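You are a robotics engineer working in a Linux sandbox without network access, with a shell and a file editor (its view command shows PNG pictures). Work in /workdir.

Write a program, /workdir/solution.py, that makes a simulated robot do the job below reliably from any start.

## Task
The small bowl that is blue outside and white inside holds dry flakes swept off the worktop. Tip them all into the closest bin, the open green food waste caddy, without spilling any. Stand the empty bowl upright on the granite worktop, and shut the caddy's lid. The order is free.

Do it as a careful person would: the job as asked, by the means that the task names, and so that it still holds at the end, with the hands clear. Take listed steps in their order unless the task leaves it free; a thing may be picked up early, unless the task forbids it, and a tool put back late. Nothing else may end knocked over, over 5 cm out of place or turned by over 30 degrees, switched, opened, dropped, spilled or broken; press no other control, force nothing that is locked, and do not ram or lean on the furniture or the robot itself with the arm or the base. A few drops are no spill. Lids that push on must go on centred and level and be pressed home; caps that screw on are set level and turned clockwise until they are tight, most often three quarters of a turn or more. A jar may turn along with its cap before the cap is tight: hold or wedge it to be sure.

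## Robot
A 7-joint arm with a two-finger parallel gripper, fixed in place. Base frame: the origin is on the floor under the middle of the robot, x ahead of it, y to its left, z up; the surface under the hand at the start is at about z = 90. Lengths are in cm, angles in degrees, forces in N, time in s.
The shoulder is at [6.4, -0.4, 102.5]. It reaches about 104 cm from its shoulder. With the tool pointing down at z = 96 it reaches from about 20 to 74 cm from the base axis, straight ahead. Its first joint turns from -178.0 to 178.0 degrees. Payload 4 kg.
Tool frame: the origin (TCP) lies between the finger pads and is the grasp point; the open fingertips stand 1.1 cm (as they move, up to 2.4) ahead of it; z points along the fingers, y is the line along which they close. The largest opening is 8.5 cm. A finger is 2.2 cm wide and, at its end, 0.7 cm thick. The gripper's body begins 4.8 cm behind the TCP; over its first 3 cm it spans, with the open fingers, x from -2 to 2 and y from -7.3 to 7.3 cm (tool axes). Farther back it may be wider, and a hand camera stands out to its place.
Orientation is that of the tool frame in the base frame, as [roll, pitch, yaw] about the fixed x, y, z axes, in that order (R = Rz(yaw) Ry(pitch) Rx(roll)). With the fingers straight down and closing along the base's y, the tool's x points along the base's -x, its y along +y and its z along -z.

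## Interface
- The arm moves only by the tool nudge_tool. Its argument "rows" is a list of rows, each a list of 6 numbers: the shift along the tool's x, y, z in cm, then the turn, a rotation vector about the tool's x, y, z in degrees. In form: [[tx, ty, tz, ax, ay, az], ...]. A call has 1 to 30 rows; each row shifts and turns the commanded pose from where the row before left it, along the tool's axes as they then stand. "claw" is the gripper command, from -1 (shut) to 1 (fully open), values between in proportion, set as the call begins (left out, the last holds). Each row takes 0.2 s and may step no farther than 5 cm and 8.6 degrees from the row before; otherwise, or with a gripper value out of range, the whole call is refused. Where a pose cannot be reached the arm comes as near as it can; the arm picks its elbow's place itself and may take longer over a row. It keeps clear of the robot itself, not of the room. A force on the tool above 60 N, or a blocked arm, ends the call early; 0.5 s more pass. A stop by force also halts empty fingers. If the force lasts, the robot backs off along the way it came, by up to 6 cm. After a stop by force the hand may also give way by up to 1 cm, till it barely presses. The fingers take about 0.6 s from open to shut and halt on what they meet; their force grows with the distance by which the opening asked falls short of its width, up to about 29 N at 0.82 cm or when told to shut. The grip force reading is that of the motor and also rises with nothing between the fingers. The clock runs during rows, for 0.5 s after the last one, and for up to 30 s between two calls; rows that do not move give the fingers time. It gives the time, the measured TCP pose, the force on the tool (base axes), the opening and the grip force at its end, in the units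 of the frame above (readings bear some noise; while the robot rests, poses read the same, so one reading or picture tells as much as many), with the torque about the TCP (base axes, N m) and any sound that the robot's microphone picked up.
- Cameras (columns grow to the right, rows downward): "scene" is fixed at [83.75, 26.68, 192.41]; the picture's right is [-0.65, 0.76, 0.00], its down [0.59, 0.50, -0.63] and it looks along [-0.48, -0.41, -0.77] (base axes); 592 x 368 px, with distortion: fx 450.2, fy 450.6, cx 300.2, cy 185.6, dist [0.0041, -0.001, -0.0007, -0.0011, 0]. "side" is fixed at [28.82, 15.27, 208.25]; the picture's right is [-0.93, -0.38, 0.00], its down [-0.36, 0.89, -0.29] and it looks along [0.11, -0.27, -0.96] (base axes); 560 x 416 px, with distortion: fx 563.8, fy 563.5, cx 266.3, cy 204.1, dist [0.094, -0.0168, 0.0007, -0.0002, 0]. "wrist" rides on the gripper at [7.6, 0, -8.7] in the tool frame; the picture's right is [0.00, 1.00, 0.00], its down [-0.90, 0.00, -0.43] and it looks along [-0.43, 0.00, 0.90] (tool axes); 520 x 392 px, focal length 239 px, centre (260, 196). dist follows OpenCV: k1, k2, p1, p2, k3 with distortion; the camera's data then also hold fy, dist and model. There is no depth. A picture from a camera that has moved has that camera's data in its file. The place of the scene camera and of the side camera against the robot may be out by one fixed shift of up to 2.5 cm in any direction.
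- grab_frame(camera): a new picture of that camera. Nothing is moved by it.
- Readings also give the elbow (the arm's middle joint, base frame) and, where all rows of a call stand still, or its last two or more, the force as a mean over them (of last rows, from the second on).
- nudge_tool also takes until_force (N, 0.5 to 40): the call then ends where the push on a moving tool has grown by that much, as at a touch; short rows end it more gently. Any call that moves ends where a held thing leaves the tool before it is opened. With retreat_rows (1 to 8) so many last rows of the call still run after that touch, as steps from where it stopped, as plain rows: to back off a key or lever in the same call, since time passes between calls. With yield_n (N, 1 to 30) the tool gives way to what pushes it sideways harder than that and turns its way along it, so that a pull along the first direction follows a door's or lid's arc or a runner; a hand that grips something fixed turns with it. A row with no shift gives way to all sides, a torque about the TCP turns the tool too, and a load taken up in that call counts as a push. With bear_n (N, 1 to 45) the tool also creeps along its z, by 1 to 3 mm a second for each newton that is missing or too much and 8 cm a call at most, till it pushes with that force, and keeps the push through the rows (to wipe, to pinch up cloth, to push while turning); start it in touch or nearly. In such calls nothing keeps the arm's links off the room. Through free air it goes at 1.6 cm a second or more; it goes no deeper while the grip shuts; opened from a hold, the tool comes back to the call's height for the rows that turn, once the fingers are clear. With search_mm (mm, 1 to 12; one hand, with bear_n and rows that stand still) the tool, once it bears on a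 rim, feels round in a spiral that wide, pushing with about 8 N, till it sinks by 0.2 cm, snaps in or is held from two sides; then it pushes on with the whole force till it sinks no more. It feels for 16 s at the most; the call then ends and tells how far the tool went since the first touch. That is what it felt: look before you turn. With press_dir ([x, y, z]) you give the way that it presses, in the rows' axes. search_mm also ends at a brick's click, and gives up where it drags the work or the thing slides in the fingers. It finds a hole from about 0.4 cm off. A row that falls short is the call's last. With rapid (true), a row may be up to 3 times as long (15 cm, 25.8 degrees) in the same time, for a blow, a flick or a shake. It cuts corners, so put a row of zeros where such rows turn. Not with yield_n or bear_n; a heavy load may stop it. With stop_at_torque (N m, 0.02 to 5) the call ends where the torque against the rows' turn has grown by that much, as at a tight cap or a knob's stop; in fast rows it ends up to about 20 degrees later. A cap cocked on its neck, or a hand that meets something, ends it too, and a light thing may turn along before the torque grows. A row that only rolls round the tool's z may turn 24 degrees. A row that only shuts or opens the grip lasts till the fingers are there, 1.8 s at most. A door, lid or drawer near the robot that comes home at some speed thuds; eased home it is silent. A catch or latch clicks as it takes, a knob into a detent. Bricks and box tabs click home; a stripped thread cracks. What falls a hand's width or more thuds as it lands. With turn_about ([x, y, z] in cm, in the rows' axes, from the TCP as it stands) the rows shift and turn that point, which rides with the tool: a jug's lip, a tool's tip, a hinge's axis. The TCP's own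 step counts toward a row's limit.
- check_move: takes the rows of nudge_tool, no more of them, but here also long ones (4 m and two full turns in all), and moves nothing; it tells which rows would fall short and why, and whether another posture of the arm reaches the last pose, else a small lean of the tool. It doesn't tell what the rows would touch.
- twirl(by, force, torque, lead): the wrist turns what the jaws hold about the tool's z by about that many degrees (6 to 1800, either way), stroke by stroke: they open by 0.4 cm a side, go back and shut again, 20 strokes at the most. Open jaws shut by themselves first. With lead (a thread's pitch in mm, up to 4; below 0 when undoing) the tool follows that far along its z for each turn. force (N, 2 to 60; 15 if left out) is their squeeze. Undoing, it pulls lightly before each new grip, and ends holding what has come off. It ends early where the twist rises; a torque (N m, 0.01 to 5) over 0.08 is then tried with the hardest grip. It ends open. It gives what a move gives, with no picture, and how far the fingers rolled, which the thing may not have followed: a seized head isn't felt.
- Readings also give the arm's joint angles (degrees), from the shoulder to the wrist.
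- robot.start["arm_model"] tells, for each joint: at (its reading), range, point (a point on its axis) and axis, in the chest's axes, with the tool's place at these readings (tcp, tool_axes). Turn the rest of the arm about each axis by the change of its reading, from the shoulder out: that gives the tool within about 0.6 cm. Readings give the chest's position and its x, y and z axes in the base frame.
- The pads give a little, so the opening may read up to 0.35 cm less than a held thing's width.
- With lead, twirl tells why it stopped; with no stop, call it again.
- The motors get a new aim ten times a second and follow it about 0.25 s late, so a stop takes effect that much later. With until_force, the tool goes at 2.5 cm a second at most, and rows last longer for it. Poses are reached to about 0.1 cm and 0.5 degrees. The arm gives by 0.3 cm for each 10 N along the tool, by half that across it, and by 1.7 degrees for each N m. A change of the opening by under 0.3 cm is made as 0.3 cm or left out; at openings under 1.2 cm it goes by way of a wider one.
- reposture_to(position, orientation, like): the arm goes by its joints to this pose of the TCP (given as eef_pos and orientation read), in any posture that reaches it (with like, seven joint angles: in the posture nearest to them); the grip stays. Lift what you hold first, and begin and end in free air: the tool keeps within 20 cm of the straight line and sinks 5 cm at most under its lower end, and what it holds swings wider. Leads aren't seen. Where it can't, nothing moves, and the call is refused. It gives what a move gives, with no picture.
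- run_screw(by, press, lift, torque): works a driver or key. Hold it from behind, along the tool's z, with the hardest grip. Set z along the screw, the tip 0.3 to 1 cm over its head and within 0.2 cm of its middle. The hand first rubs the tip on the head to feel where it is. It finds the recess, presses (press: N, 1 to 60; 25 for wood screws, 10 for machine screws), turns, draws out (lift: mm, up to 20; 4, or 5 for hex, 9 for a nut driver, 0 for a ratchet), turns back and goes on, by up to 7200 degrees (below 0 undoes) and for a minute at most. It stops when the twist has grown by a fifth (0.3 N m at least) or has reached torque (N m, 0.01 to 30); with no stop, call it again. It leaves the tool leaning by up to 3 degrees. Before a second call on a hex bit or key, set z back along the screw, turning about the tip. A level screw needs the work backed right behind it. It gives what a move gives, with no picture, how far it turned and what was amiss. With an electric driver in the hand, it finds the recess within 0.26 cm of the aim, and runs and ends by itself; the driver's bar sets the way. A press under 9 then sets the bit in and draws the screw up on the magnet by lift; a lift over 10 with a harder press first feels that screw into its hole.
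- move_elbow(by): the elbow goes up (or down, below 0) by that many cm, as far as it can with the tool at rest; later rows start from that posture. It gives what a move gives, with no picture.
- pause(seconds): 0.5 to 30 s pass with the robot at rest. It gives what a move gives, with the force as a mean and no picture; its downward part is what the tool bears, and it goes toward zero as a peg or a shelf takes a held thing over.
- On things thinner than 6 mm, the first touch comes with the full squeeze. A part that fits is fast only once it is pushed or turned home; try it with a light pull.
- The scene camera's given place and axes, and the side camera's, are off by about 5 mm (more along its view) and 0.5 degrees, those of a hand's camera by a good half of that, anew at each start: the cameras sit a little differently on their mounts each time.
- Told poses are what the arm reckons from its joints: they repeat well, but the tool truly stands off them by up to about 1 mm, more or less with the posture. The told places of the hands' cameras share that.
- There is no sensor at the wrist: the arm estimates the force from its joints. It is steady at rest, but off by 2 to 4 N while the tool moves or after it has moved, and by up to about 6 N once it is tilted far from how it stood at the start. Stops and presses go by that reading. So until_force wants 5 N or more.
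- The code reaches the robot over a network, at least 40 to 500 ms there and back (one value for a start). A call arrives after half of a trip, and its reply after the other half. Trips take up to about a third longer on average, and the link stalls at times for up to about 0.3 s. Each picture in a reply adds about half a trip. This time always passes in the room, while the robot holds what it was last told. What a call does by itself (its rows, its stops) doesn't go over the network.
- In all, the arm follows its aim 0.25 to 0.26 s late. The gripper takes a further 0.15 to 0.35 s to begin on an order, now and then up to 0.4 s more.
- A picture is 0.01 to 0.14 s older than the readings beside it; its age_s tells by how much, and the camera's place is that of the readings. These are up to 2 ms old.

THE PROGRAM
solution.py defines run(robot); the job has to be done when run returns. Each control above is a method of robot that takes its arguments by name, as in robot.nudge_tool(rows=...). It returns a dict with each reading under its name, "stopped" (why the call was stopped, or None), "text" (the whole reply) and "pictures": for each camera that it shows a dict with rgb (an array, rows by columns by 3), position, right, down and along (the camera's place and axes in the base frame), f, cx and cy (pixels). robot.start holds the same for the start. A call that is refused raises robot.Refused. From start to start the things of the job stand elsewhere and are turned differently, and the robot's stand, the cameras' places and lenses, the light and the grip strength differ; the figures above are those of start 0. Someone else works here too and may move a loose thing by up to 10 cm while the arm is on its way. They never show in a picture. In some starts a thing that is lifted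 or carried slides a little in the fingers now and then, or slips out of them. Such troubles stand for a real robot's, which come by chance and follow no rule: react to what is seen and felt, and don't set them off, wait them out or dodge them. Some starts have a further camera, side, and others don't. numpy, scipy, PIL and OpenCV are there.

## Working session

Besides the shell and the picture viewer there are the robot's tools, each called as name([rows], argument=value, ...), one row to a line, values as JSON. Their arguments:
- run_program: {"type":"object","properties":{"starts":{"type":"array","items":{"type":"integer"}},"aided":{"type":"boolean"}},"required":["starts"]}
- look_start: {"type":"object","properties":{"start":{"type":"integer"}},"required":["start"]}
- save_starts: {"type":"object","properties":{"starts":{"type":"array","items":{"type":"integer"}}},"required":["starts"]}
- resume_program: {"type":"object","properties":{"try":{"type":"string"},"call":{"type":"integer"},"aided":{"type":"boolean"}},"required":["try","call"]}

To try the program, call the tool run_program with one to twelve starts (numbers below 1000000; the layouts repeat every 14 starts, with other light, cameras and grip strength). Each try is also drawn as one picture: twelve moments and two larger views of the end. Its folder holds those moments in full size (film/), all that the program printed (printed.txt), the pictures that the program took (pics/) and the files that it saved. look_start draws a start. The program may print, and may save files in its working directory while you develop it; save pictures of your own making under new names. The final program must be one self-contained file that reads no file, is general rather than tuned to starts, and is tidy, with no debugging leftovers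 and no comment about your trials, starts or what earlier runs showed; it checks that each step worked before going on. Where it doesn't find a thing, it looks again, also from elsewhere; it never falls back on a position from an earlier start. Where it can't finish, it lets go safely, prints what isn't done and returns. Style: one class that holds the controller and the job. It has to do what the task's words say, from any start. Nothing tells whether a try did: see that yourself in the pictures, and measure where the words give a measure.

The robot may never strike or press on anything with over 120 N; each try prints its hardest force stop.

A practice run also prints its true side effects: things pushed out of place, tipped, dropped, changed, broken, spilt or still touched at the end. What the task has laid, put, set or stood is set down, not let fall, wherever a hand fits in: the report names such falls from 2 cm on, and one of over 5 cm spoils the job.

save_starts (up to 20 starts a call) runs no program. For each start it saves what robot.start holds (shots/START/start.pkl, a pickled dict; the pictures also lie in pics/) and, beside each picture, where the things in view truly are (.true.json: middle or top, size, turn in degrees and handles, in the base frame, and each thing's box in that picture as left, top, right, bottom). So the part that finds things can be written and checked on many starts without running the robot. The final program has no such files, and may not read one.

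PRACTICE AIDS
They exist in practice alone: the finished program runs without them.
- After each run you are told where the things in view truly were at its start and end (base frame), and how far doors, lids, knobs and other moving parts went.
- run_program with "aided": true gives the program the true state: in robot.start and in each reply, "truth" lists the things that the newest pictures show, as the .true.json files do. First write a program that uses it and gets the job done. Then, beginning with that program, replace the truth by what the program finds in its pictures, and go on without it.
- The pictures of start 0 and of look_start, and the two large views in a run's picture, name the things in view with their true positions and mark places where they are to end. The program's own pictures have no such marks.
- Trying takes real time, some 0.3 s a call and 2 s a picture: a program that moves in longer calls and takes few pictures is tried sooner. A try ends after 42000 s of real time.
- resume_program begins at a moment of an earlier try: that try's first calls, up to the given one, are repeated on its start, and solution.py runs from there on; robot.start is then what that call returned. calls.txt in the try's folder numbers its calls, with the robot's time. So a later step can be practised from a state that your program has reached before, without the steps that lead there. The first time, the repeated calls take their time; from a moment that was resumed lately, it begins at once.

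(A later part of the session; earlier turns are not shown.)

```bash
cd /workdir && ls . src dev runs && cat src/a_head.py
```

```text
.:
dev
pics
runs
shots
solution.py
src
start0

dev:
aided1.py
aided2.py
base.py
cadshape.py
ctl.py
e1.py
e2.py
e3.py
grip1.py
grip2.py
help.py
kin.py
logm.py
m.png
m1.png
m2.png
m3.png
m4.png
m5.png
m6.png
mont.py
plantest.py
pourtest.py
prof.py
spy.py
truth.py
z.png
z.py

runs:
002_start0
003_start4
004_start6
004_start7
005_start0
006_start12
007_start11
008_start1
008_start2
008_start3
008_start4
008_start5
008_start6

src:
a_head.py
b_arm.py
d_plan.py
"""Tip the bowl's flakes into the caddy, stand the bowl on the worktop and shut the caddy.

The bowl and the caddy are found by laying their outlines over the pictures. Each move is
first played through on a model of the arm, which picks the grip, the side to pour from and
the way there. Lengths are in cm, angles in degrees and forces in N.
"""
import cv2
import numpy as np
from scipy.spatial.transform import Rotation, Slerp

X, Y, Z = np.eye(3)
WORKTOP = 90.0
CLUTTER_TOP = WORKTOP + 16.0        # clear glassware can't be seen, so travel stays above it

# The bowl's frame lies in the middle of its rim: z is up, x leads away from the fingers.
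BOWL_RADIUS, BOWL_HEIGHT, FOOT_RADIUS = 7.45, 6.8, 3.1
WALL_LEAN = 20.0
PINCH = np.array([-7.1, 0.0, -1.4])
RIM_OPENING = 4.0

# The caddy's frame lies under its middle: z is up, x leads away from the hinge.
CADDY_HALF, CADDY_FOOT_HALF, CADDY_HEIGHT, CORNER = (9.5, 10.8), (7.4, 8.7), 18.8, 3.8
HINGE = np.array([-9.5, 0.0, 18.9])
LID_LENGTH, LID_THICKNESS, LID_OPEN = 20.2, 1.2, 108.0

# Balls (x, y, z, radius) that cover the hand, in tool axes; the first two are the shut fingers.
HAND = np.array([
    [0, 0, 1.2, 1.3], [0, 0, -1, 1.7], [0, 2.6, -3.5, 2.3], [0, -2.6, -3.5, 2.3],
    [0, 4.6, -6.2, 2.6], [0, -4.6, -6.2, 2.6], [0, 0, -8.5, 4], [0, 0, -12.5, 4.3],
    [8.3, 0, -10.2, 2.7], [-5, 0, -10, 3], [5.5, 2.6, -15.5, 3], [5.5, -2.6, -15.5, 3],
    [0, 0, -17, 4.3], [0, 0, -22, 4.6], [0, 0, -26.5, 5.3]])
RADII = np.array([*HAND[:, 3], 6, 6, 7, 5.5, 5, 5, 5, 6])      # the hand's balls, then the arm's
MAST, MAST_RADIUS = np.array([-4.0, 15.0]), 7.0

# The bowl's way, and the choices that are open in planning it.
LIFT, POUR_TILT = 19.0, 125.0
TILTS = np.linspace(0, POUR_TILT, 9)
GRIP_BOUNDS = dict(slant=(-42, 42), swivel=(-60, 60))
PICK_BOUNDS = dict(round=(-50, 75), lift_x=(-7, 1), lift_y=(-6, 6))
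CARRY_BOUNDS = dict(out_x=(-1, 0.6), out_y=(-0.9, 0.9), out_z=(0, 1), in_x=(-1, 0.6), in_y=(-0.9, 0.9),
                    in_z=(0, 1), sway=(-60, 60))
POUR_BOUNDS = dict(lip=(-65, 65), twist=(-80, 80), veer=(-25, 25), hover=(0, 12), gap=(3, 11),
                   aim_x=(-3, 3), aim_y=(-3, 3))
MOST_COST = 30.0


class Trouble(Exception):
    """A step of the job can't be done."""


def turn(axis, angle):
    """Rotation matrices about a unit axis, for any array of angles."""
    cross = np.cross(np.eye(3), axis)
    angle = np.radians(np.asarray(angle, float))[..., None, None]
    return np.eye(3) + np.sin(angle) * cross + (1 - np.cos(angle)) * (cross @ cross)


def apply(axes, vector):
    return (axes @ np.asarray(vector, float)[..., None])[..., 0]


def inverse(axes):
    return np.swapaxes(axes, -1, -2)


def vec(*parts):
    return np.stack(np.broadcast_arrays(*parts), -1).astype(float)


def length(vector):
    return np.sqrt(np.square(vector).sum(-1))


def bearing(vector):
    return np.degrees(np.arctan2(vector[..., 1], vector[..., 0]))


def lean(vector):
    """The angle between a vector and straight up."""
    return np.degrees(np.arctan2(length(vector[..., :2]), vector[..., 2]))


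def wrap(angle):
    return (angle + 180) % 360 - 180


def short_of(value, wanted):
    """A cost that grows from where a value falls below what is wanted."""
    return np.square(np.maximum(wanted - value, 0))


def too_near(distance, wanted):
    """A cost for too little room, which soars before things touch."""
    return short_of(distance, wanted) + 40 * short_of(distance, 1.2)


def slab_distance(points, middle, half, corner):
    """Signed distance from a box whose upright edges are rounded."""
    over = np.abs(points - middle) - half
    x, y, z = over[..., 0] + corner, over[..., 1] + corner, over[..., 2]
    side = np.hypot(np.maximum(x, 0), np.maximum(y, 0)) + np.minimum(np.maximum(x, y), 0) - corner
    return np.hypot(np.maximum(side, 0), np.maximum(z, 0)) + np.minimum(np.maximum(side, z), 0)


def ring(radius, height, count):
    return apply(turn(Z, np.arange(count) * 360 / count), [radius, 0, height])


def rounded_rectangle(half, corner, height):
    arcs = apply(turn(Z, 7.5 + 15 * np.arange(24)), [corner, 0, height])
    return arcs + np.sign(arcs) * [half[0] - corner, half[1] - corner, 0]
```

```bash
cd /workdir && cat src/b_arm.py
```

```text
class CaddyJob:
    """The arm's controller, its eyes and the job."""

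    def __init__(self, robot):
        self.robot = robot
        self.reading = robot.start
        self.model = {key: np.array(value, float) for key, value in robot.start["arm_model"].items()}
        self.chest = np.array(robot.start["chest position"])
        self.random = np.random.default_rng(0)
        self.camera_shifts = {name: np.zeros(3) for name in robot.start["pictures"] if name != "wrist"}
        self.caddy = None       # x, y and bearing of the caddy's frame
        self.lid = LID_OPEN
        self.bowl = None        # middle of the rim, where the bowl stands or last stood
        self.grip = None        # the tool's place and axes in the frame of the held bowl
        self.to_do = ["tip the flakes into the caddy", "stand the bowl on the worktop", "shut the lid"]

    # ---- The model of the arm ----

    def pose(self):
        axes = Rotation.from_euler("xyz", self.reading["orientation"], degrees=True).as_matrix()
        return np.array(self.reading["eef_pos"]), axes

    def joints(self):
        return np.array(self.reading["joint angles"])

    def forward(self, joints):
        """The tool's place and axes, and each joint's place and axis, at these joint angles."""
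        axes = np.broadcast_to(np.eye(3), joints.shape[:-1] + (3, 3))
        place, last, hubs, spindles = self.chest, np.zeros(3), [], []
        for i, (point, axis) in enumerate(zip(self.model["point"], self.model["axis"])):
            place, last = place + axes @ (point - last), point
            hubs.append(place)
            spindles.append(axes @ axis)
            axes = axes @ turn(axis / length(axis), joints[..., i] - self.model["at"][i])
        return (place + axes @ (self.model["tcp"] - last), axes @ self.model["tool_axes"].T,
                np.stack(hubs, -2), np.stack(spindles, -2))

    def settle(self, joints, place, axes, steps):
        """Joint angles that bring the tool to a pose with the least motion, as the arm does it."""
        for _ in range(steps):
            tcp, now, hubs, spindles = self.forward(joints)
            rates = np.concatenate([np.cross(spindles, tcp[..., None, :] - hubs) / 30, spindles], -1)
            miss = np.concatenate([(place - tcp) / 30, np.cross(now, axes, axis=-2).sum(-1) / 2], -1)
            push = np.linalg.solve(inverse(rates) @ rates + 1e-3 * np.eye(6), miss[..., None])
            joints = joints + np.clip(np.degrees(rates @ push)[..., 0], -40, 40)
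        return joints

    def posture(self, place, axes, swivel):
        """Joint angles for a pose, with the elbow swivelled from the top."""
        points = self.model["point"]
        upper, fore = length(points[3] - points[1]), length(points[5] - points[3])
        reach = place - length(self.model["tcp"] - points[5]) * axes[..., 2] - self.chest - points[1]
        span = length(reach)
        spread = np.degrees(np.arccos(np.clip((upper**2 + span**2 - fore**2) / (2 * upper * span), -1, 0.999)))
        elbow = apply(turn(Z, bearing(reach)) @ turn(Y, lean(reach)) @ turn(Z, swivel) @ turn(Y, -spread), upper * Z)
        behind = (elbow * reach)[..., :2].sum(-1) < 0
        q1, q2 = wrap(bearing(elbow) + 180 * behind), np.where(behind, -1, 1) * lean(elbow)
        frame = turn(Z, q1) @ turn(Y, q2)
        forearm = apply(inverse(frame), reach - elbow)
        q3, q4 = -bearing(forearm), lean(forearm)
        hand = inverse(frame @ turn(Z, -q3) @ turn(Y, q4)) @ axes
        q5, q6, q7 = -bearing(hand[..., 2]), lean(hand[..., 2]), bearing(hand[..., 2, :])
        return self.settle(vec(q1, q2, q3, q4, q5, q6, q7), place, axes, 3)

    def follow(self, joints, places, axes):
        """The joint angles along each of many paths of the tool."""
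        path = [np.broadcast_to(joints, (len(places), 7))]
        for k in range(places.shape[1]):
            path.append(self.settle(path[-1], places[:, k], axes[:, k], 2))
        return np.stack(path[1:], 1)

    def body(self, joints):
        """The middles of the balls that cover the hand and the arm."""
        tcp, axes, hubs, _ = self.forward(joints)
        shoulder, elbow, wrist = (hubs[..., i:i + 1, :] for i in (1, 3, 5))
        balls = [tcp[..., None, :] + HAND[:, :3] @ inverse(axes),
                 shoulder + np.linspace(0.55, 1, 3)[:, None] * (elbow - shoulder),
                 elbow + np.linspace(0.2, 1, 5)[:, None] * (wrist - elbow)]
        return np.concatenate(balls, -2)

    # ---- The model of the room ----

    @staticmethod
    def caddy_frame(caddy):
        return np.array([caddy[0], caddy[1], WORKTOP]), turn(Z, caddy[2])

    def caddy_distance(self, points, lid=None):
        """Distance from the caddy, its handle and its lid; a given lid angle may swing down from there."""
        place, axes = self.caddy_frame(self.caddy)
        local = (points - place) @ axes
        x, y, z = np.moveaxis(local - HINGE, -1, 0)
        angle = np.radians(self.lid) if lid is None else np.minimum(np.abs(np.arctan2(z, x)), np.radians(lid))
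        on_lid = vec(x * np.cos(angle) + z * np.sin(angle), y, z * np.cos(angle) - x * np.sin(angle))
        half_lid = np.array([LID_LENGTH / 2, CADDY_HALF[1], LID_THICKNESS / 2])
        return np.minimum.reduce([
            slab_distance(local, CADDY_HEIGHT / 2 * Z, [*CADDY_HALF, CADDY_HEIGHT / 2], CORNER),
            slab_distance(local, [-6.3, 0, 15.5], [6.9, 11.7, 1.2], 1.0),
            slab_distance(on_lid, half_lid * [1, 0, 1], half_lid, CORNER)])

    def strain(self, joints, balls):
        """A cost for postures near the joints' ends or near the robot's own mast and column."""
        low, high = self.model["range"].T
        ends = short_of(np.minimum(joints - low, high - joints), 14).sum(-1) / 25
        stretch = short_of(joints[..., 3], 28) / 80
        mast = (length(balls[..., :2] - MAST) - RADII).min(-1) - MAST_RADIUS
        column = length(balls[..., :10, :2] - self.model["point"][0, :2]).min(-1)
        return ends + stretch + short_of(mast, 3) + short_of(column, 20) / 4

    def path_cost(self, joints, places, axes):
        """What it costs the arm to run these paths, its joint angles and the balls that it sweeps."""
        path = self.follow(joints, places, axes)
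        balls = self.body(path)
        miss = length(balls[..., :len(HAND), :] - places[..., None, :] - HAND[:, :3] @ inverse(axes))
        steps = np.abs(np.diff(path, axis=1)).max(-1)
        cost = (self.strain(path, balls).max(1) + 10 * short_of(0.3, miss.max((1, 2)))
                + short_of(20, steps.max(1)) / 100 + steps.sum(1) / 400)
        return cost, path, balls

    def search(self, cost, bounds, count=200, rounds=8, near=None):
        """The cheapest choice within named bounds, and its cost, by breeding random choices."""
        low, high = np.array([np.ravel(ends) for ends in bounds.values()], float).T
        choices, costs = np.empty((0, len(low))), np.empty(0)
        fresh = vec(*(near[key] for key in bounds)) if near else self.random.uniform(low, high, (3 * count, len(low)))
        for spread in np.geomspace(0.12 if near else 0.25, 0.025, rounds):
            choices = np.concatenate([choices, fresh])
            costs = np.concatenate([costs, cost(dict(zip(bounds, fresh.T)))])
            best = np.argsort(costs)[:max(4, int(count * spread / 2))]
            choices, costs = choices[best], costs[best]
            noise = self.random.normal(size=(count, len(low))) * (self.random.random((count, len(low))) < 0.5)
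            fresh = np.clip(self.random.choice(choices, count) + spread * (high - low) * noise, low, high)
        return dict(zip(bounds, choices[:1].T)), costs[0]

    # ---- Moving ----

    def nudge(self, rows, **options):
        self.reading = self.robot.nudge_tool(rows=np.asarray(rows, float).tolist(), **options)

    def set_opening(self, opening):
        self.nudge(np.zeros((1, 6)), claw=float(np.clip(opening / 4.25 - 1, -1, 1)))

    def move(self, places, axes, pace=1.0, **options):
        """Run the tool smoothly through these poses. Tells whether it got to the last one."""
        here, now = self.pose()
        places = np.vstack([here, places])
        turns = Rotation.from_matrix(np.concatenate([now[None], np.reshape(axes, (-1, 3, 3))]))
        angles = np.degrees((turns[:-1].inv() * turns[1:]).magnitude())
        spans = np.maximum(length(np.diff(places, axis=0)) / 4, angles / 7) / pace
        marks = np.concatenate([[0], np.cumsum(spans + 1e-6)])
        stages = np.linspace(0, marks[-1], int(marks[-1] / 26) + 2)
        for begin, end in zip(stages, stages[1:]):
            ranks = np.arange(1, np.ceil(end - begin) + 3)
            speeds = np.minimum(np.minimum(ranks, ranks[::-1]), 3)
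            at = np.minimum(begin + (end - begin) * np.cumsum([0, *speeds]) / speeds.sum(), marks[-1])
            way = vec(*(np.interp(at, marks, column) for column in places.T))
            held = Slerp(marks, turns)(at)
            self.nudge(np.hstack([held[:-1].inv().apply(np.diff(way, axis=0)),
                                  (held[:-1].inv() * held[1:]).as_rotvec(degrees=True)]), **options)
            if self.reading["stopped"] or length(self.pose()[0] - way[-1]) > 1.5:
                return False
        return (turns[-1].inv() * Rotation.from_matrix(self.pose()[1])).magnitude() < np.radians(5)

    def shift(self, offset, pace=1.0, **options):
        place, axes = self.pose()
        return self.move(place + offset, axes, pace, **options)

    def free_air_cost(self, balls, room=5):
        near = (self.caddy_distance(balls) - RADII).min(-1)
        return short_of(near, room) / 2 + short_of((balls[..., 2] - RADII).min(-1), CLUTTER_TOP + 2) / 2

    def back_off(self):
        """Take the empty hand straight out into free air."""
        place, axes = self.pose()

        def cost(c):
            offset = vec(c["x"], c["y"], c["z"])
            places = place + np.linspace(0.1, 1, 8)[:, None] * offset[:, None]
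            arm, balls, radii = self.path_cost(self.joints(), places, np.broadcast_to(axes, places.shape + (3,)))
            near = self.free_air_cost(balls)
            return arm / 4 + near.max(1) + near.mean(1) + 2 * near[:, -1] + length(offset) / 10

        c, _ = self.search(cost, dict(x=(-10, 10), y=(-10, 10), z=(0, 15)), 100)
        offset = vec(c["x"], c["y"], c["z"])[0]
        if length(offset) > 1:
            self.shift(offset)

    def travel(self, goal):
        """Take the empty hand by its joints to a posture, round the caddy and over the clutter."""
        begin = self.joints()
        share = np.linspace(0, 1, 37)
        bends = np.stack([np.interp(share, [0, 1 / 3, 2 / 3, 1], peak) for peak in np.eye(4)[1:3]], -1)

        def paths(c):
            detours = vec(*c.values()).reshape(-1, 2, 7)
            return begin + share[:, None] * (goal - begin) + bends @ (60 * detours * np.abs(detours))

        def trouble(path):
            balls = self.body(path)
            return self.free_air_cost(balls) + self.strain(path, balls) / 2

        def cost(c):
            path = paths(c)
            near = trouble(path)
            return near.max(1) + 4 * near.mean(1) + length(np.diff(path, axis=1)).sum(1) / 100

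        bounds = {i: (-1, 1) for i in range(14)}
        path = paths(dict.fromkeys(bounds, np.zeros(1)))[0]
        allowed = trouble(path)[[0, -1]].max()
        stops = [36] if np.abs(goal - begin).max() < 50 else [12, 24, 36]
        if trouble(path).max() > allowed + 0.3:
            path, stops = paths(self.search(cost, bounds, 120)[0])[0], [12, 24, 36]
        if trouble(path).max() > max(allowed + 1, 6):
            return False
        for last, stop in zip([0] + stops, stops):
            places, axes, _, _ = self.forward(path[last + 1:stop + 1])
            try:
                self.reading = self.robot.reposture_to(
                    position=places[-1].tolist(), like=path[stop].tolist(),
                    orientation=Rotation.from_matrix(axes[-1]).as_euler("xyz", degrees=True).tolist())
            except self.robot.Refused:
                if not self.move(places, axes):
                    return False
            if self.reading["stopped"]:
                return False
        return length(self.body(self.joints()) - self.body(goal)).max() < 4

    def travel_cost(self, joints):
        return length((joints - self.joints()) * [1, 1, 1, 1, 0.7, 1, 0.5]) / 150
```

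```bash
cd /workdir && cat src/d_plan.py
```

```text
    # ---- Planning the bowl's way ----

    @staticmethod
    def rim_grip(side, slant):
        """The tool's place and axes in the bowl's frame when it pinches the wall under the rim."""
        wall = turn(Y, 180 - WALL_LEAN + np.abs(slant) / 12)
        axes = wall @ turn(Z, np.where(side < 0, -90, 90)) @ turn(Y, slant)
        return PINCH + (1 - np.abs(slant) / 55)[..., None] * wall[..., 2] - axes[..., 2], axes

    @staticmethod
    def tool_path(middles, frames, grip):
        """The tool's poses for these poses of the bowl."""
        return middles + apply(frames, grip[0][..., None, :]), frames @ grip[1][..., None, :, :]

    def held_bowl(self):
        """The middle of the held bowl's rim, and its axes."""
        place, axes = self.pose()
        frame = axes @ self.grip[1].T
        return place - frame @ self.grip[0], frame

    @staticmethod
    def bowl_shell():
        return np.concatenate([ring(BOWL_RADIUS, 0, 16), ring(6.2, -3.5, 10), ring(FOOT_RADIUS, -BOWL_HEIGHT, 6)])

    @staticmethod
    def carry_path(c, begin, end, heading, swing):
        """A level bowl's poses on a curve from one place to another, while it swings round."""
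        share = np.linspace(0, 1, 17)
        bulge = 4 * share * (1 - share)
        out, home = (vec(c[key + "x"], c[key + "y"], c[key + "z"])[..., None] for key in ("out_", "in_"))
        detour = 30 * bulge * ((1 - share) * out * np.abs(out) + share * home * np.abs(home))
        middles = begin[..., None] + share * (end - begin)[..., None] + detour
        return inverse(middles), turn(Z, vec(heading) + share * vec(swing) + bulge * vec(c["sway"]))

    def tilt_path(self, c, tilts=TILTS):
        """The bowl's poses while it tilts with its lip over the caddy's mouth."""
        share = np.minimum(tilts / POUR_TILT, 1)
        toward = turn(Z, vec(c["heading"] + c["lip"]) + share * (vec(c["twist"]) + 4 * (1 - share) * vec(c["veer"])))
        tilted = toward @ turn(Y, tilts)
        hang = -((self.bowl_shell() - BOWL_RADIUS * X) @ inverse(turn(Y, tilts)))[..., 2].min(-1)
        height = hang + vec(c["gap"]) + vec(c["hover"]) * np.maximum(1 - tilts / 80, 0)
        aim = vec(self.caddy[0] + c["aim_x"], self.caddy[1] + c["aim_y"], WORKTOP + CADDY_HEIGHT)
        lips = aim[:, None] + height[..., None] * Z - toward[..., 0]
        return lips - BOWL_RADIUS * tilted[..., 0], tilted @ turn(Z, -vec(c["lip"]))

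    def lift_path(self, c):
        """The bowl's poses from where it stands up to the height of travel."""
        share = np.linspace(0, 1, 5)
        middles = self.bowl + share[:, None] * vec(c["lift_x"], c["lift_y"], LIFT)[:, None]
        return middles, turn(Z, vec(bearing(self.bowl - self.chest) + c["round"]) + 0 * share)

    def path_to_caddy(self, c, middle, frame):
        heading = bearing(frame[..., 0])
        return self.carry_path(c, middle, self.tilt_path(c, TILTS[:1])[0][:, 0], heading, c["heading"] - heading)

    def laden_cost(self, joints, middles, frames, grip, high=slice(None)):
        """The cost of taking the bowl along these poses; the high ones have to clear the clutter."""
        cost, path, balls = self.path_cost(joints, *self.tool_path(middles, frames, grip))
        shell = middles[..., None, :] + self.bowl_shell() @ inverse(frames)
        near = (self.caddy_distance(balls) - RADII).min(1)
        lowest = np.minimum((balls[..., 2] - RADII).min(-1), shell[..., 2].min(-1))[:, high].min(1)
        return (cost + too_near(near[:, :len(HAND)].min(1), 3.5) + too_near(near[:, len(HAND):].min(1), 5) / 2
                + 2 * too_near(self.caddy_distance(shell[:, high]).min((1, 2)), 3)
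                + too_near(lowest - CLUTTER_TOP + 1, 2.5)
                + length(np.diff(middles, axis=1)).sum(1) / 50), path, balls

    @staticmethod
    def style_cost(c):
        """A cost for a slanted grip, and for pouring from high up, off the mouth's middle or near the fingers."""
        return ((c["slant"] / 28)**2 + (c["lip"] / 50)**2 + (c["twist"] / 100)**2 + (c["veer"] / 50)**2
                + (c["hover"] / 15)**2 + ((c["gap"] - 3) / 4)**2 + (c["aim_x"]**2 + c["aim_y"]**2) / 6)

    def hover_posture(self, c):
        places, axes = self.tool_path(*self.tilt_path(c, TILTS[:1]), self.rim_grip(c["side"], c["slant"]))
        return self.posture(places[:, 0], axes[:, 0], c["swivel"])

    def pour_cost(self, c):
        grip = self.rim_grip(c["side"], c["slant"])
        return self.laden_cost(self.hover_posture(c), *self.tilt_path(c), grip)[0] + self.style_cost(c)

    def way_back(self, c):
        """The bowl's poses from over the caddy back to where it stands."""
        lift = self.lift_path(c)
        carry = self.path_to_caddy(c, lift[0][:, -1], lift[1][:, -1])
        return [np.concatenate([low[:, :-1], high], 1)[:, ::-1] for low, high in zip(lift, carry)]

    def fetch_cost(self, c):
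        """The cost of the pick and the carry. The hand should keep low only on the robot's side of the bowl."""
        middles, frames = self.way_back(c)
        grip = self.rim_grip(c["side"], c["slant"])
        cost, path, balls = self.laden_cost(self.hover_posture(c), middles, frames, grip, slice(-4))
        hand = balls[:, -1] - self.bowl
        depth = np.clip(CLUTTER_TOP - balls[:, -1, :, 2] + RADII, 0, 5)
        outside = np.maximum(length(hand[..., :2]) + RADII - BOWL_RADIUS, 0)
        beyond = np.clip((hand[..., 0] + RADII + 8) / 8, 0.1, 3)
        rising = self.caddy_distance(middles[:, -4:-1, None] + self.bowl_shell()).min((1, 2))
        return (cost + (depth * outside * beyond).max(1) / 20 + short_of(rising, 2.5) / 2
                + too_near((balls[:, -1, 2:, 2] - RADII[2:]).min(1) - WORKTOP, 2)
                + (c["lift_x"]**2 + c["lift_y"]**2) / 40 + (c["sway"] / 80)**2
                + self.travel_cost(path[:, -5]))

    def plan_job(self):
        """A grip, a way to the caddy and a way to pour that suit the arm together."""
        pours = [self.search(self.pour_cost, dict(side=(side, side), heading=(heading, heading + 60),
                                                  **GRIP_BOUNDS, **POUR_BOUNDS), 200, 10)
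                 for side in (-1, 1) for heading in range(-210, 150, 60)]
        plans = []
        for pour, price in sorted(pours, key=lambda found: found[1]):
            if plans and price + 1.5 > min(found[1] for found in plans):
                break
            fixed = {key: (value, value) for key, value in pour.items()}
            plans.append(self.refine_job(self.search(self.fetch_cost, dict(**fixed, **PICK_BOUNDS, **CARRY_BOUNDS))[0]))
        return min(plans, key=lambda found: found[1])

    def refine_job(self, c):
        bounds = dict(side=(c["side"], c["side"]), heading=(c["heading"] - 40, c["heading"] + 40),
                      **GRIP_BOUNDS, **POUR_BOUNDS, **PICK_BOUNDS, **CARRY_BOUNDS)
        return self.search(lambda new: self.pour_cost(new) + self.fetch_cost(new), bounds, 150, 12, near=c)

    def pick_posture(self, c):
        """The posture over the bowl that leads to the planned one over the caddy."""
        places, axes = self.tool_path(*self.way_back(c), self.rim_grip(c["side"], c["slant"]))
        return self.follow(self.hover_posture(c), places[:, :-4], axes[:, :-4])[0, -1]

    # ---- Planning the work on the lid ----

    def plan_lid_stroke(self, angles, along, across, most_lean):
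        """A posture and the tool's poses that lead the shut fingertips on the lid through these angles."""
        place, frame = self.caddy_frame(self.caddy)

        def stroke(c):
            spot = vec(c["along"], c["across"], LID_THICKNESS + HAND[0, 3])[:, None]
            tips = place + (HINGE + apply(turn(Y, -angles), spot)) @ frame.T
            axes = turn(Z, c["toward"]) @ turn(Y, 180 - c["lean"]) @ turn(Z, c["roll"])
            places = tips - apply(axes, HAND[0, :3])[:, None]
            joints = self.posture(places[:, 0], axes, c["swivel"])
            return joints, places, np.repeat(axes[:, None], len(angles), 1)

        def cost(c):
            joints, places, axes = stroke(c)
            total, _, balls = self.path_cost(joints, places, axes)
            near = self.caddy_distance(balls, np.minimum(angles, self.lid)[:, None]) - RADII
            return (total + short_of(near[:, 0].min(1), 3.5) + 3 * short_of(near[:, :, 2:6].min((1, 2)), 1.2)
                    + short_of(near[:, :, 6:].min((1, 2)), 3) + self.travel_cost(joints)
                    + short_of((balls[..., 2] - RADII).min((1, 2)), CLUTTER_TOP + 2)
                    + (c["across"] / across)**2 / 3 + (c["lean"] / most_lean)**2 / 2)

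        bounds = dict(along=along, across=(-across, across), toward=(-180, 180), lean=(0, most_lean),
                      roll=(-200, 200), swivel=(-45, 45))
        c, price = self.search(cost, bounds, 300)
        return [part[0] for part in stroke(c)], c, price

    # ---- Planning a view ----

    def plan_view(self, points):
        """A posture in which the hand's camera sees all these points, clear of the fingers."""
        picture = self.robot.start["pictures"]["wrist"]
        first = Rotation.from_euler("xyz", self.robot.start["orientation"], degrees=True).as_matrix()
        lens = (picture["position"] - np.array(self.robot.start["eef_pos"])) @ first
        optics = np.array([picture["right"], picture["down"], picture["along"]]) @ first
        middle = (points.min(0) + points.max(0)) / 2

        def stance(c):
            axes = turn(Z, c["toward"]) @ turn(Y, 180 - c["lean"]) @ turn(Z, c["roll"]) @ turn(Y, 7)
            eye = middle - c["distance"][:, None] * apply(axes @ turn(Y, -7), Z)
            return self.posture(eye - axes @ lens, axes, c["swivel"])

        def cost(c):
            joints = stance(c)
            tcp, axes, _, _ = self.forward(joints)
            seen = ((points - tcp[:, None]) @ axes - lens) @ optics.T
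            across, down = np.moveaxis(seen[..., :2] / np.maximum(seen[..., 2:], 5), -1, 0)
            inside = np.minimum(1.0 - np.abs(across), 0.42 - np.abs(down + 0.32)).min(1)
            balls = self.body(joints)
            return (100 * short_of(inside, 0) + 2 * self.free_air_cost(balls, 9)
                    + self.strain(joints, balls) + self.travel_cost(joints)
                    + c["distance"] / 30 + ((c["lean"] - 35) / 20)**2)

        bounds = dict(toward=(-120, 120), lean=(15, 60), roll=(-200, 200), distance=(30, 70), swivel=(-40, 40))
        return stance(self.search(cost, bounds, 300)[0])[0]
```

```bash
cd /workdir && cat dev/spy.py dev/aided2.py dev/truth.py dev/plantest.py dev/logm.py
```

```text
import pickle
fm=lambda c:' '.join(f'{k}={v[0]:.{0 if abs(v[0])>10 else 1}f}' for k,v in c.items())
class Spy:
    def __init__(s,robot):
        s.r=robot; s.start=robot.start; s.Refused=robot.Refused; s.T={}; s.log=[]; s.tag=''; s.last=robot.start; s.note(robot.start)
    def note(s,r):
        for t in r.get('truth') or []: s.T[t['name']]=t
    def __getattr__(s,name):
        def call(**kw):
            try: r=getattr(s.r,name)(**kw)
            except s.Refused as e: print('REFUSED',name,e); raise
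            s.note(r)
            if name=='grab_frame':
                s.log.append(dict(tag=s.tag,cam=kw['camera'],pic=r['pictures'][kw['camera']],truth=r.get('truth'),reading={k:v for k,v in s.last.items() if k not in('pictures','truth')}))
            elif 'eef_pos' in r:
                s.last=r; b=s.T.get('cereal bowl',{})
                known=('time_s','eef_pos','orientation','ft_force','moment','opening','grip_force','joint','elbow','chest')
                print(' ',name[:5],r['time_s'],r['eef_pos'],'F',r['ft_force'],'op',r['opening'],r['grip_force'],np.round(r['joint angles']).astype(int),'| bowl',b.get('centre'),b.get('tilt'),'lid',s.T.get('food waste caddy lid',{}).get('now'),r['stopped'] or '',[l for l in r['text'].split('\n') if not l.startswith(known)] or '')
            return r
        return call
def run(robot):
    r=Spy(robot); j=CaddyJob(r)
    def snap(tag,cams=('wrist',)):
        r.tag=tag
        for c in cams:
            if c in robot.start['pictures']: r.grab_frame(camera=c)
    def truth():
        T=r.T; j.caddy=np.array([*T['food waste caddy']['centre'][:2],T['food waste caddy']['yaw']-90]); j.bowl=np.array([*T['cereal bowl']['centre'][:2],96.8]); print('truth',j.caddy,j.bowl)
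    try:
        truth(); j.back_off()
        pl,fr=j.caddy_frame(j.caddy); rim=rounded_rectangle(CADDY_HALF,CORNER,18.8)
        pts=np.vstack([rim,rounded_rectangle(CADDY_FOOT_HALF,3,0),HINGE+(rim-HINGE)@turn(Y,-108).T])[::2]@fr.T+pl
        print('travel',j.travel(j.plan_view(pts))); snap('survey',('scene','side','wrist')); truth()
        for _ in range(3):
            old=j.bowl
            c,p=j.plan_job(); q=j.pick_posture(c); print('pick',p,fm(c),q.round()); print('travel',j.travel(q)); snap('over'); truth()
            if length(old-j.bowl)>.5: continue
            m,f=j.lift_path(c); g=j.rim_grip(c['side'],c['slant']); P,A=j.tool_path(m,f,g); P,A=P[0],A[0]
            j.set_opening(RIM_OPENING)
            wall=f[0,0]@turn(Y,180-WALL_LEAN)[:,2]
            j.move([P[2],P[0]-6*wall],A[:2],.7); snap('near'); truth()
            if length(old-j.bowl)>.5: j.move(P[-1],A[0]); continue
            j.move(P[0],A[0],.4); truth()
            if length(old-j.bowl)>.5: j.move(P[-1],A[0]); continue
            break
        j.set_opening(0); snap('shut'); j.grip=(g[0][0],g[1][0])
        j.move(P[1],A[0],.4)
        j.move(P[2:],A[2:],.6); snap('high',('scene','wrist'))
        W,V=[a[0] for a in j.tool_path(*j.path_to_caddy(c,m[:,-1],f[:,-1]),g)]
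        Q,B=[a[0] for a in j.tool_path(*j.tilt_path(c),g)]
        print('pred',j.follow(j.hover_posture(c),Q[None],B[None])[0,[0,-1]].round().tolist())
        j.move(W[1:9],V[1:9],.6); j.move(W[9:],V[9:],.6); snap('hover',('scene','side','wrist')); print(r.T['food waste caddy'])
        j.move(Q[1:6],B[1:6],.5); j.move(Q[6:8],B[6:8],.3); snap('t109'); j.move(Q[8],B[8],.3); snap('t125')
        j.move(Q[::-1],B[::-1],.7); snap('level')
        j.move(W[::-1],V[::-1],.7)
        j.move(P[1],A[0],.6); snap('low')
        if j.reading['opening']>.1:
            j.move(P[0]+(P[1,2]-P[0,2]-(r.T['cereal bowl']['centre'][2]-93.4)+.6)*Z,A[0],.4)
            j.shift(-2*Z,.03,until_force=5)
        j.set_opening(RIM_OPENING); j.move([j.pose()[0]-5*wall,P[3],P[4]],A[:3],.6); snap('left'); truth()
        j.set_opening(0)
        (q,P,A),c,p=j.plan_lid_stroke(np.linspace(124,62,8),(12,17.5),7,85); print('push',p,fm(c),q.round()); print('travel',j.travel(q)); snap('behind',('scene','side','wrist'))
        j.move(P,A,.3); r.pause(seconds=1.5); snap('pushed',('scene','side','wrist'))
        j.lid=3
        (q,P,A),c,p=j.plan_lid_stroke(np.linspace(22,0,3),(14,15.5),3,40); print('press',p,fm(c),q.round(),P[-1]); print('travel',j.travel(q))
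        for dz in np.arange(.9,-1.6,-.3):
            j.move(P[-1]+dz*Z,A[-1],.2) if dz>.8 else j.shift(-.3*Z,.1)
            if r.T['food waste caddy lid']['now']<.5: break
        j.shift(10*Z); snap('end',('scene','wrist'))
    finally: pickle.dump(r.log,open('log.pkl','wb')); print(' '*3000)
import json,glob,pickle
def truth(i):
    T={}
    for f in glob.glob(f'/workdir/shots/{i}/pics/*.true.json'):
        for t in json.load(open(f))['things']:
            k=t['name']
            if k in T and T[k].get('centre')!=t.get('centre'):
                k=k+str(t.get('centre'))
            T[k]=t
    return T
def start(i): return pickle.load(open(f'/workdir/shots/{i}/start.pkl','rb'))
if __name__=='__main__':
    for i in range(20):
        T=truth(i); d=start(i)
        b=T['cereal bowl'];c=T['food waste caddy'];l=T['food waste caddy lid'];h=T['food waste caddy handle'];w=T['island worktop']
        print(i,'eef',d['eef_pos'],d['orientation'],d['joint angles'],'chest',d['chest position'])
        print('   bowl',b['centre'],b['size'],'caddy',c['centre'],c['size'],c['yaw'],'piv',l['pivot'],l['now'],h['now'],'top',w['top'],w['yaw'])
        print('   glasses',[t['centre'][:2] for k,t in T.items() if 'glass' in k])
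    print(set(t['name'] for i in range(20) for t in truth(i).values()))
import sys,time; sys.path.insert(0,'dev')
from truth import *
exec(''.join(open('src/'+f).read() for f in ['a_head.py','b_arm.py','d_plan.py']))
class R: pass
fm=lambda c:' '.join(f'{k}={v[0]:.{0 if abs(v[0])>10 else 1}f}' for k,v in c.items() if k[:3] not in('out','in_'))
for i in map(int,sys.argv[1:]):
    r=R(); r.start=start(i); T=truth(i); j=CaddyJob(r)
    j.caddy=np.array([*T['food waste caddy']['centre'][:2],T['food waste caddy']['yaw']-90]); j.bowl=np.array([*T['cereal bowl']['centre'][:2],96.8])
    t=time.time(); c,p=j.plan_job(); print(i,'%.1f+%.1f'%(j.pour_cost(c)[0],j.fetch_cost(c)[0]),'%.0fs'%(time.time()-t),fm(c),j.pick_posture(c).round().astype(int))
import pickle,sys,numpy as np,cv2
L=pickle.load(open(sys.argv[1]+'/log.pkl','rb'))
ids=[int(a) for a in sys.argv[2:]] or range(len(L))
ims=[]
for i in ids:
    im=np.ascontiguousarray(L[i]['pic']['rgb'][...,::-1]).astype(np.uint8)
    c=np.zeros((416,592,3),np.uint8); h,w=im.shape[:2]; c[:h,:w]=im
    cv2.putText(c,f"{i} {L[i]['tag']}",(5,20),0,0.7,(0,0,255),2); ims.append(c)
while len(ims)%3: ims.append(np.zeros_like(ims[0]))
cv2.imwrite('dev/m.png',np.vstack([np.hstack(ims[i:i+3]) for i in range(0,len(ims),3)]))
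```

```bash
cd /workdir && sed -i 's/arm, balls, radii = self.path_cost/arm, _, balls = self.path_cost/' src/b_arm.py && cat src/a_head.py src/b_arm.py src/d_plan.py dev/spy.py dev/aided2.py > solution.py && python3 -c "import ast;ast.parse(open('solution.py').read())"
```

```text
(no output)
```

run_program(starts=[1], aided=true)

```text
start 1: the program ran to its end; ended at 107 s after 61 calls; force stops 0; side effects: none; picture: runs/009_start1/film.png
truly, at the start (base frame, cm): cereal bowl middle [67.0, -45.4, 93.4], turned 37.0 degrees; food waste caddy middle [70.2, -18.2, 99.4], turned 110.0 degrees; island worktop top [107.0, 23.0, 90.0], turned -90.0 degrees; food waste caddy lid middle [57.9, -22.6, 117.9], turned to 108.0 degrees (shut 0.0, open 108.0); food waste caddy handle middle [61.4, -21.3, 105.3], turned to -94.0 degrees (shut -94.0, open 94.0)
truly, at the end (base frame, cm): cereal bowl middle [67.4, -45.3, 93.4], turned 36.0 degrees; food waste caddy middle [70.2, -18.2, 99.4], turned 110.0 degrees; island worktop top [107.0, 23.0, 90.0], turned -90.0 degrees; food waste caddy lid middle [70.3, -18.2, 109.5], turned to -0.0 degrees (shut 0.0, open 108.0); food waste caddy handle middle [61.4, -21.3, 105.3], turned to -94.0 degrees (shut -94.0, open 94.0); tall glass middle [97.0, -28.1, 97.5], turned -90.0 degrees; tall glass middle [89.0, -39.1, 97.5], turned -90.0 degrees; vegetable peeler middle [100.7, -4.0, 94.3], turned -150.0 degrees; carrot peeling middle [98.1, -0.7, 90.7], turned -88.0 degrees; carrot peeling middle [101.2, -2.4, 90.7], turned -117.0 degrees; carrot peeling middle [99.3, 0.3, 90.6], turned -91.0 degrees; carrot top middle [97.4, 4.5, 90.9], turned -91.0 degrees; carrot peeling middle [103.2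, -4.4, 91.0], turned -156.0 degrees; carrot peeling middle [100.3, 1.3, 90.8], turned -101.0 degrees; carrot peeling middle [99.3, 3.6, 90.7], turned -104.0 degrees; carrot peeling middle [101.7, 2.3, 90.8], turned -98.0 degrees
truly, parts that move: food waste caddy lid turns from 0 (shut) to 108 (open) degrees: 108 at the start, -0 to 108 on the way, -0 at the end; food waste caddy handle turns from -94 (shut) to 94 (open) degrees: -94 at the start, -94 to -94 on the way, -94 at the end; dial turns from 0 (shut) to 355 (open) degrees: 0 at the start, 0 to 0 on the way, 0 at the end; top island storage unit drawer slides from 0 (shut) to 475 (open) mm: 0 at the start, 0 to 0 on the way, 0 at the end; kitchen scale tare button slides from 0 (shut) to 2 (open) mm: -0 at the start, -0 to -0 on the way, -0 at the end
```

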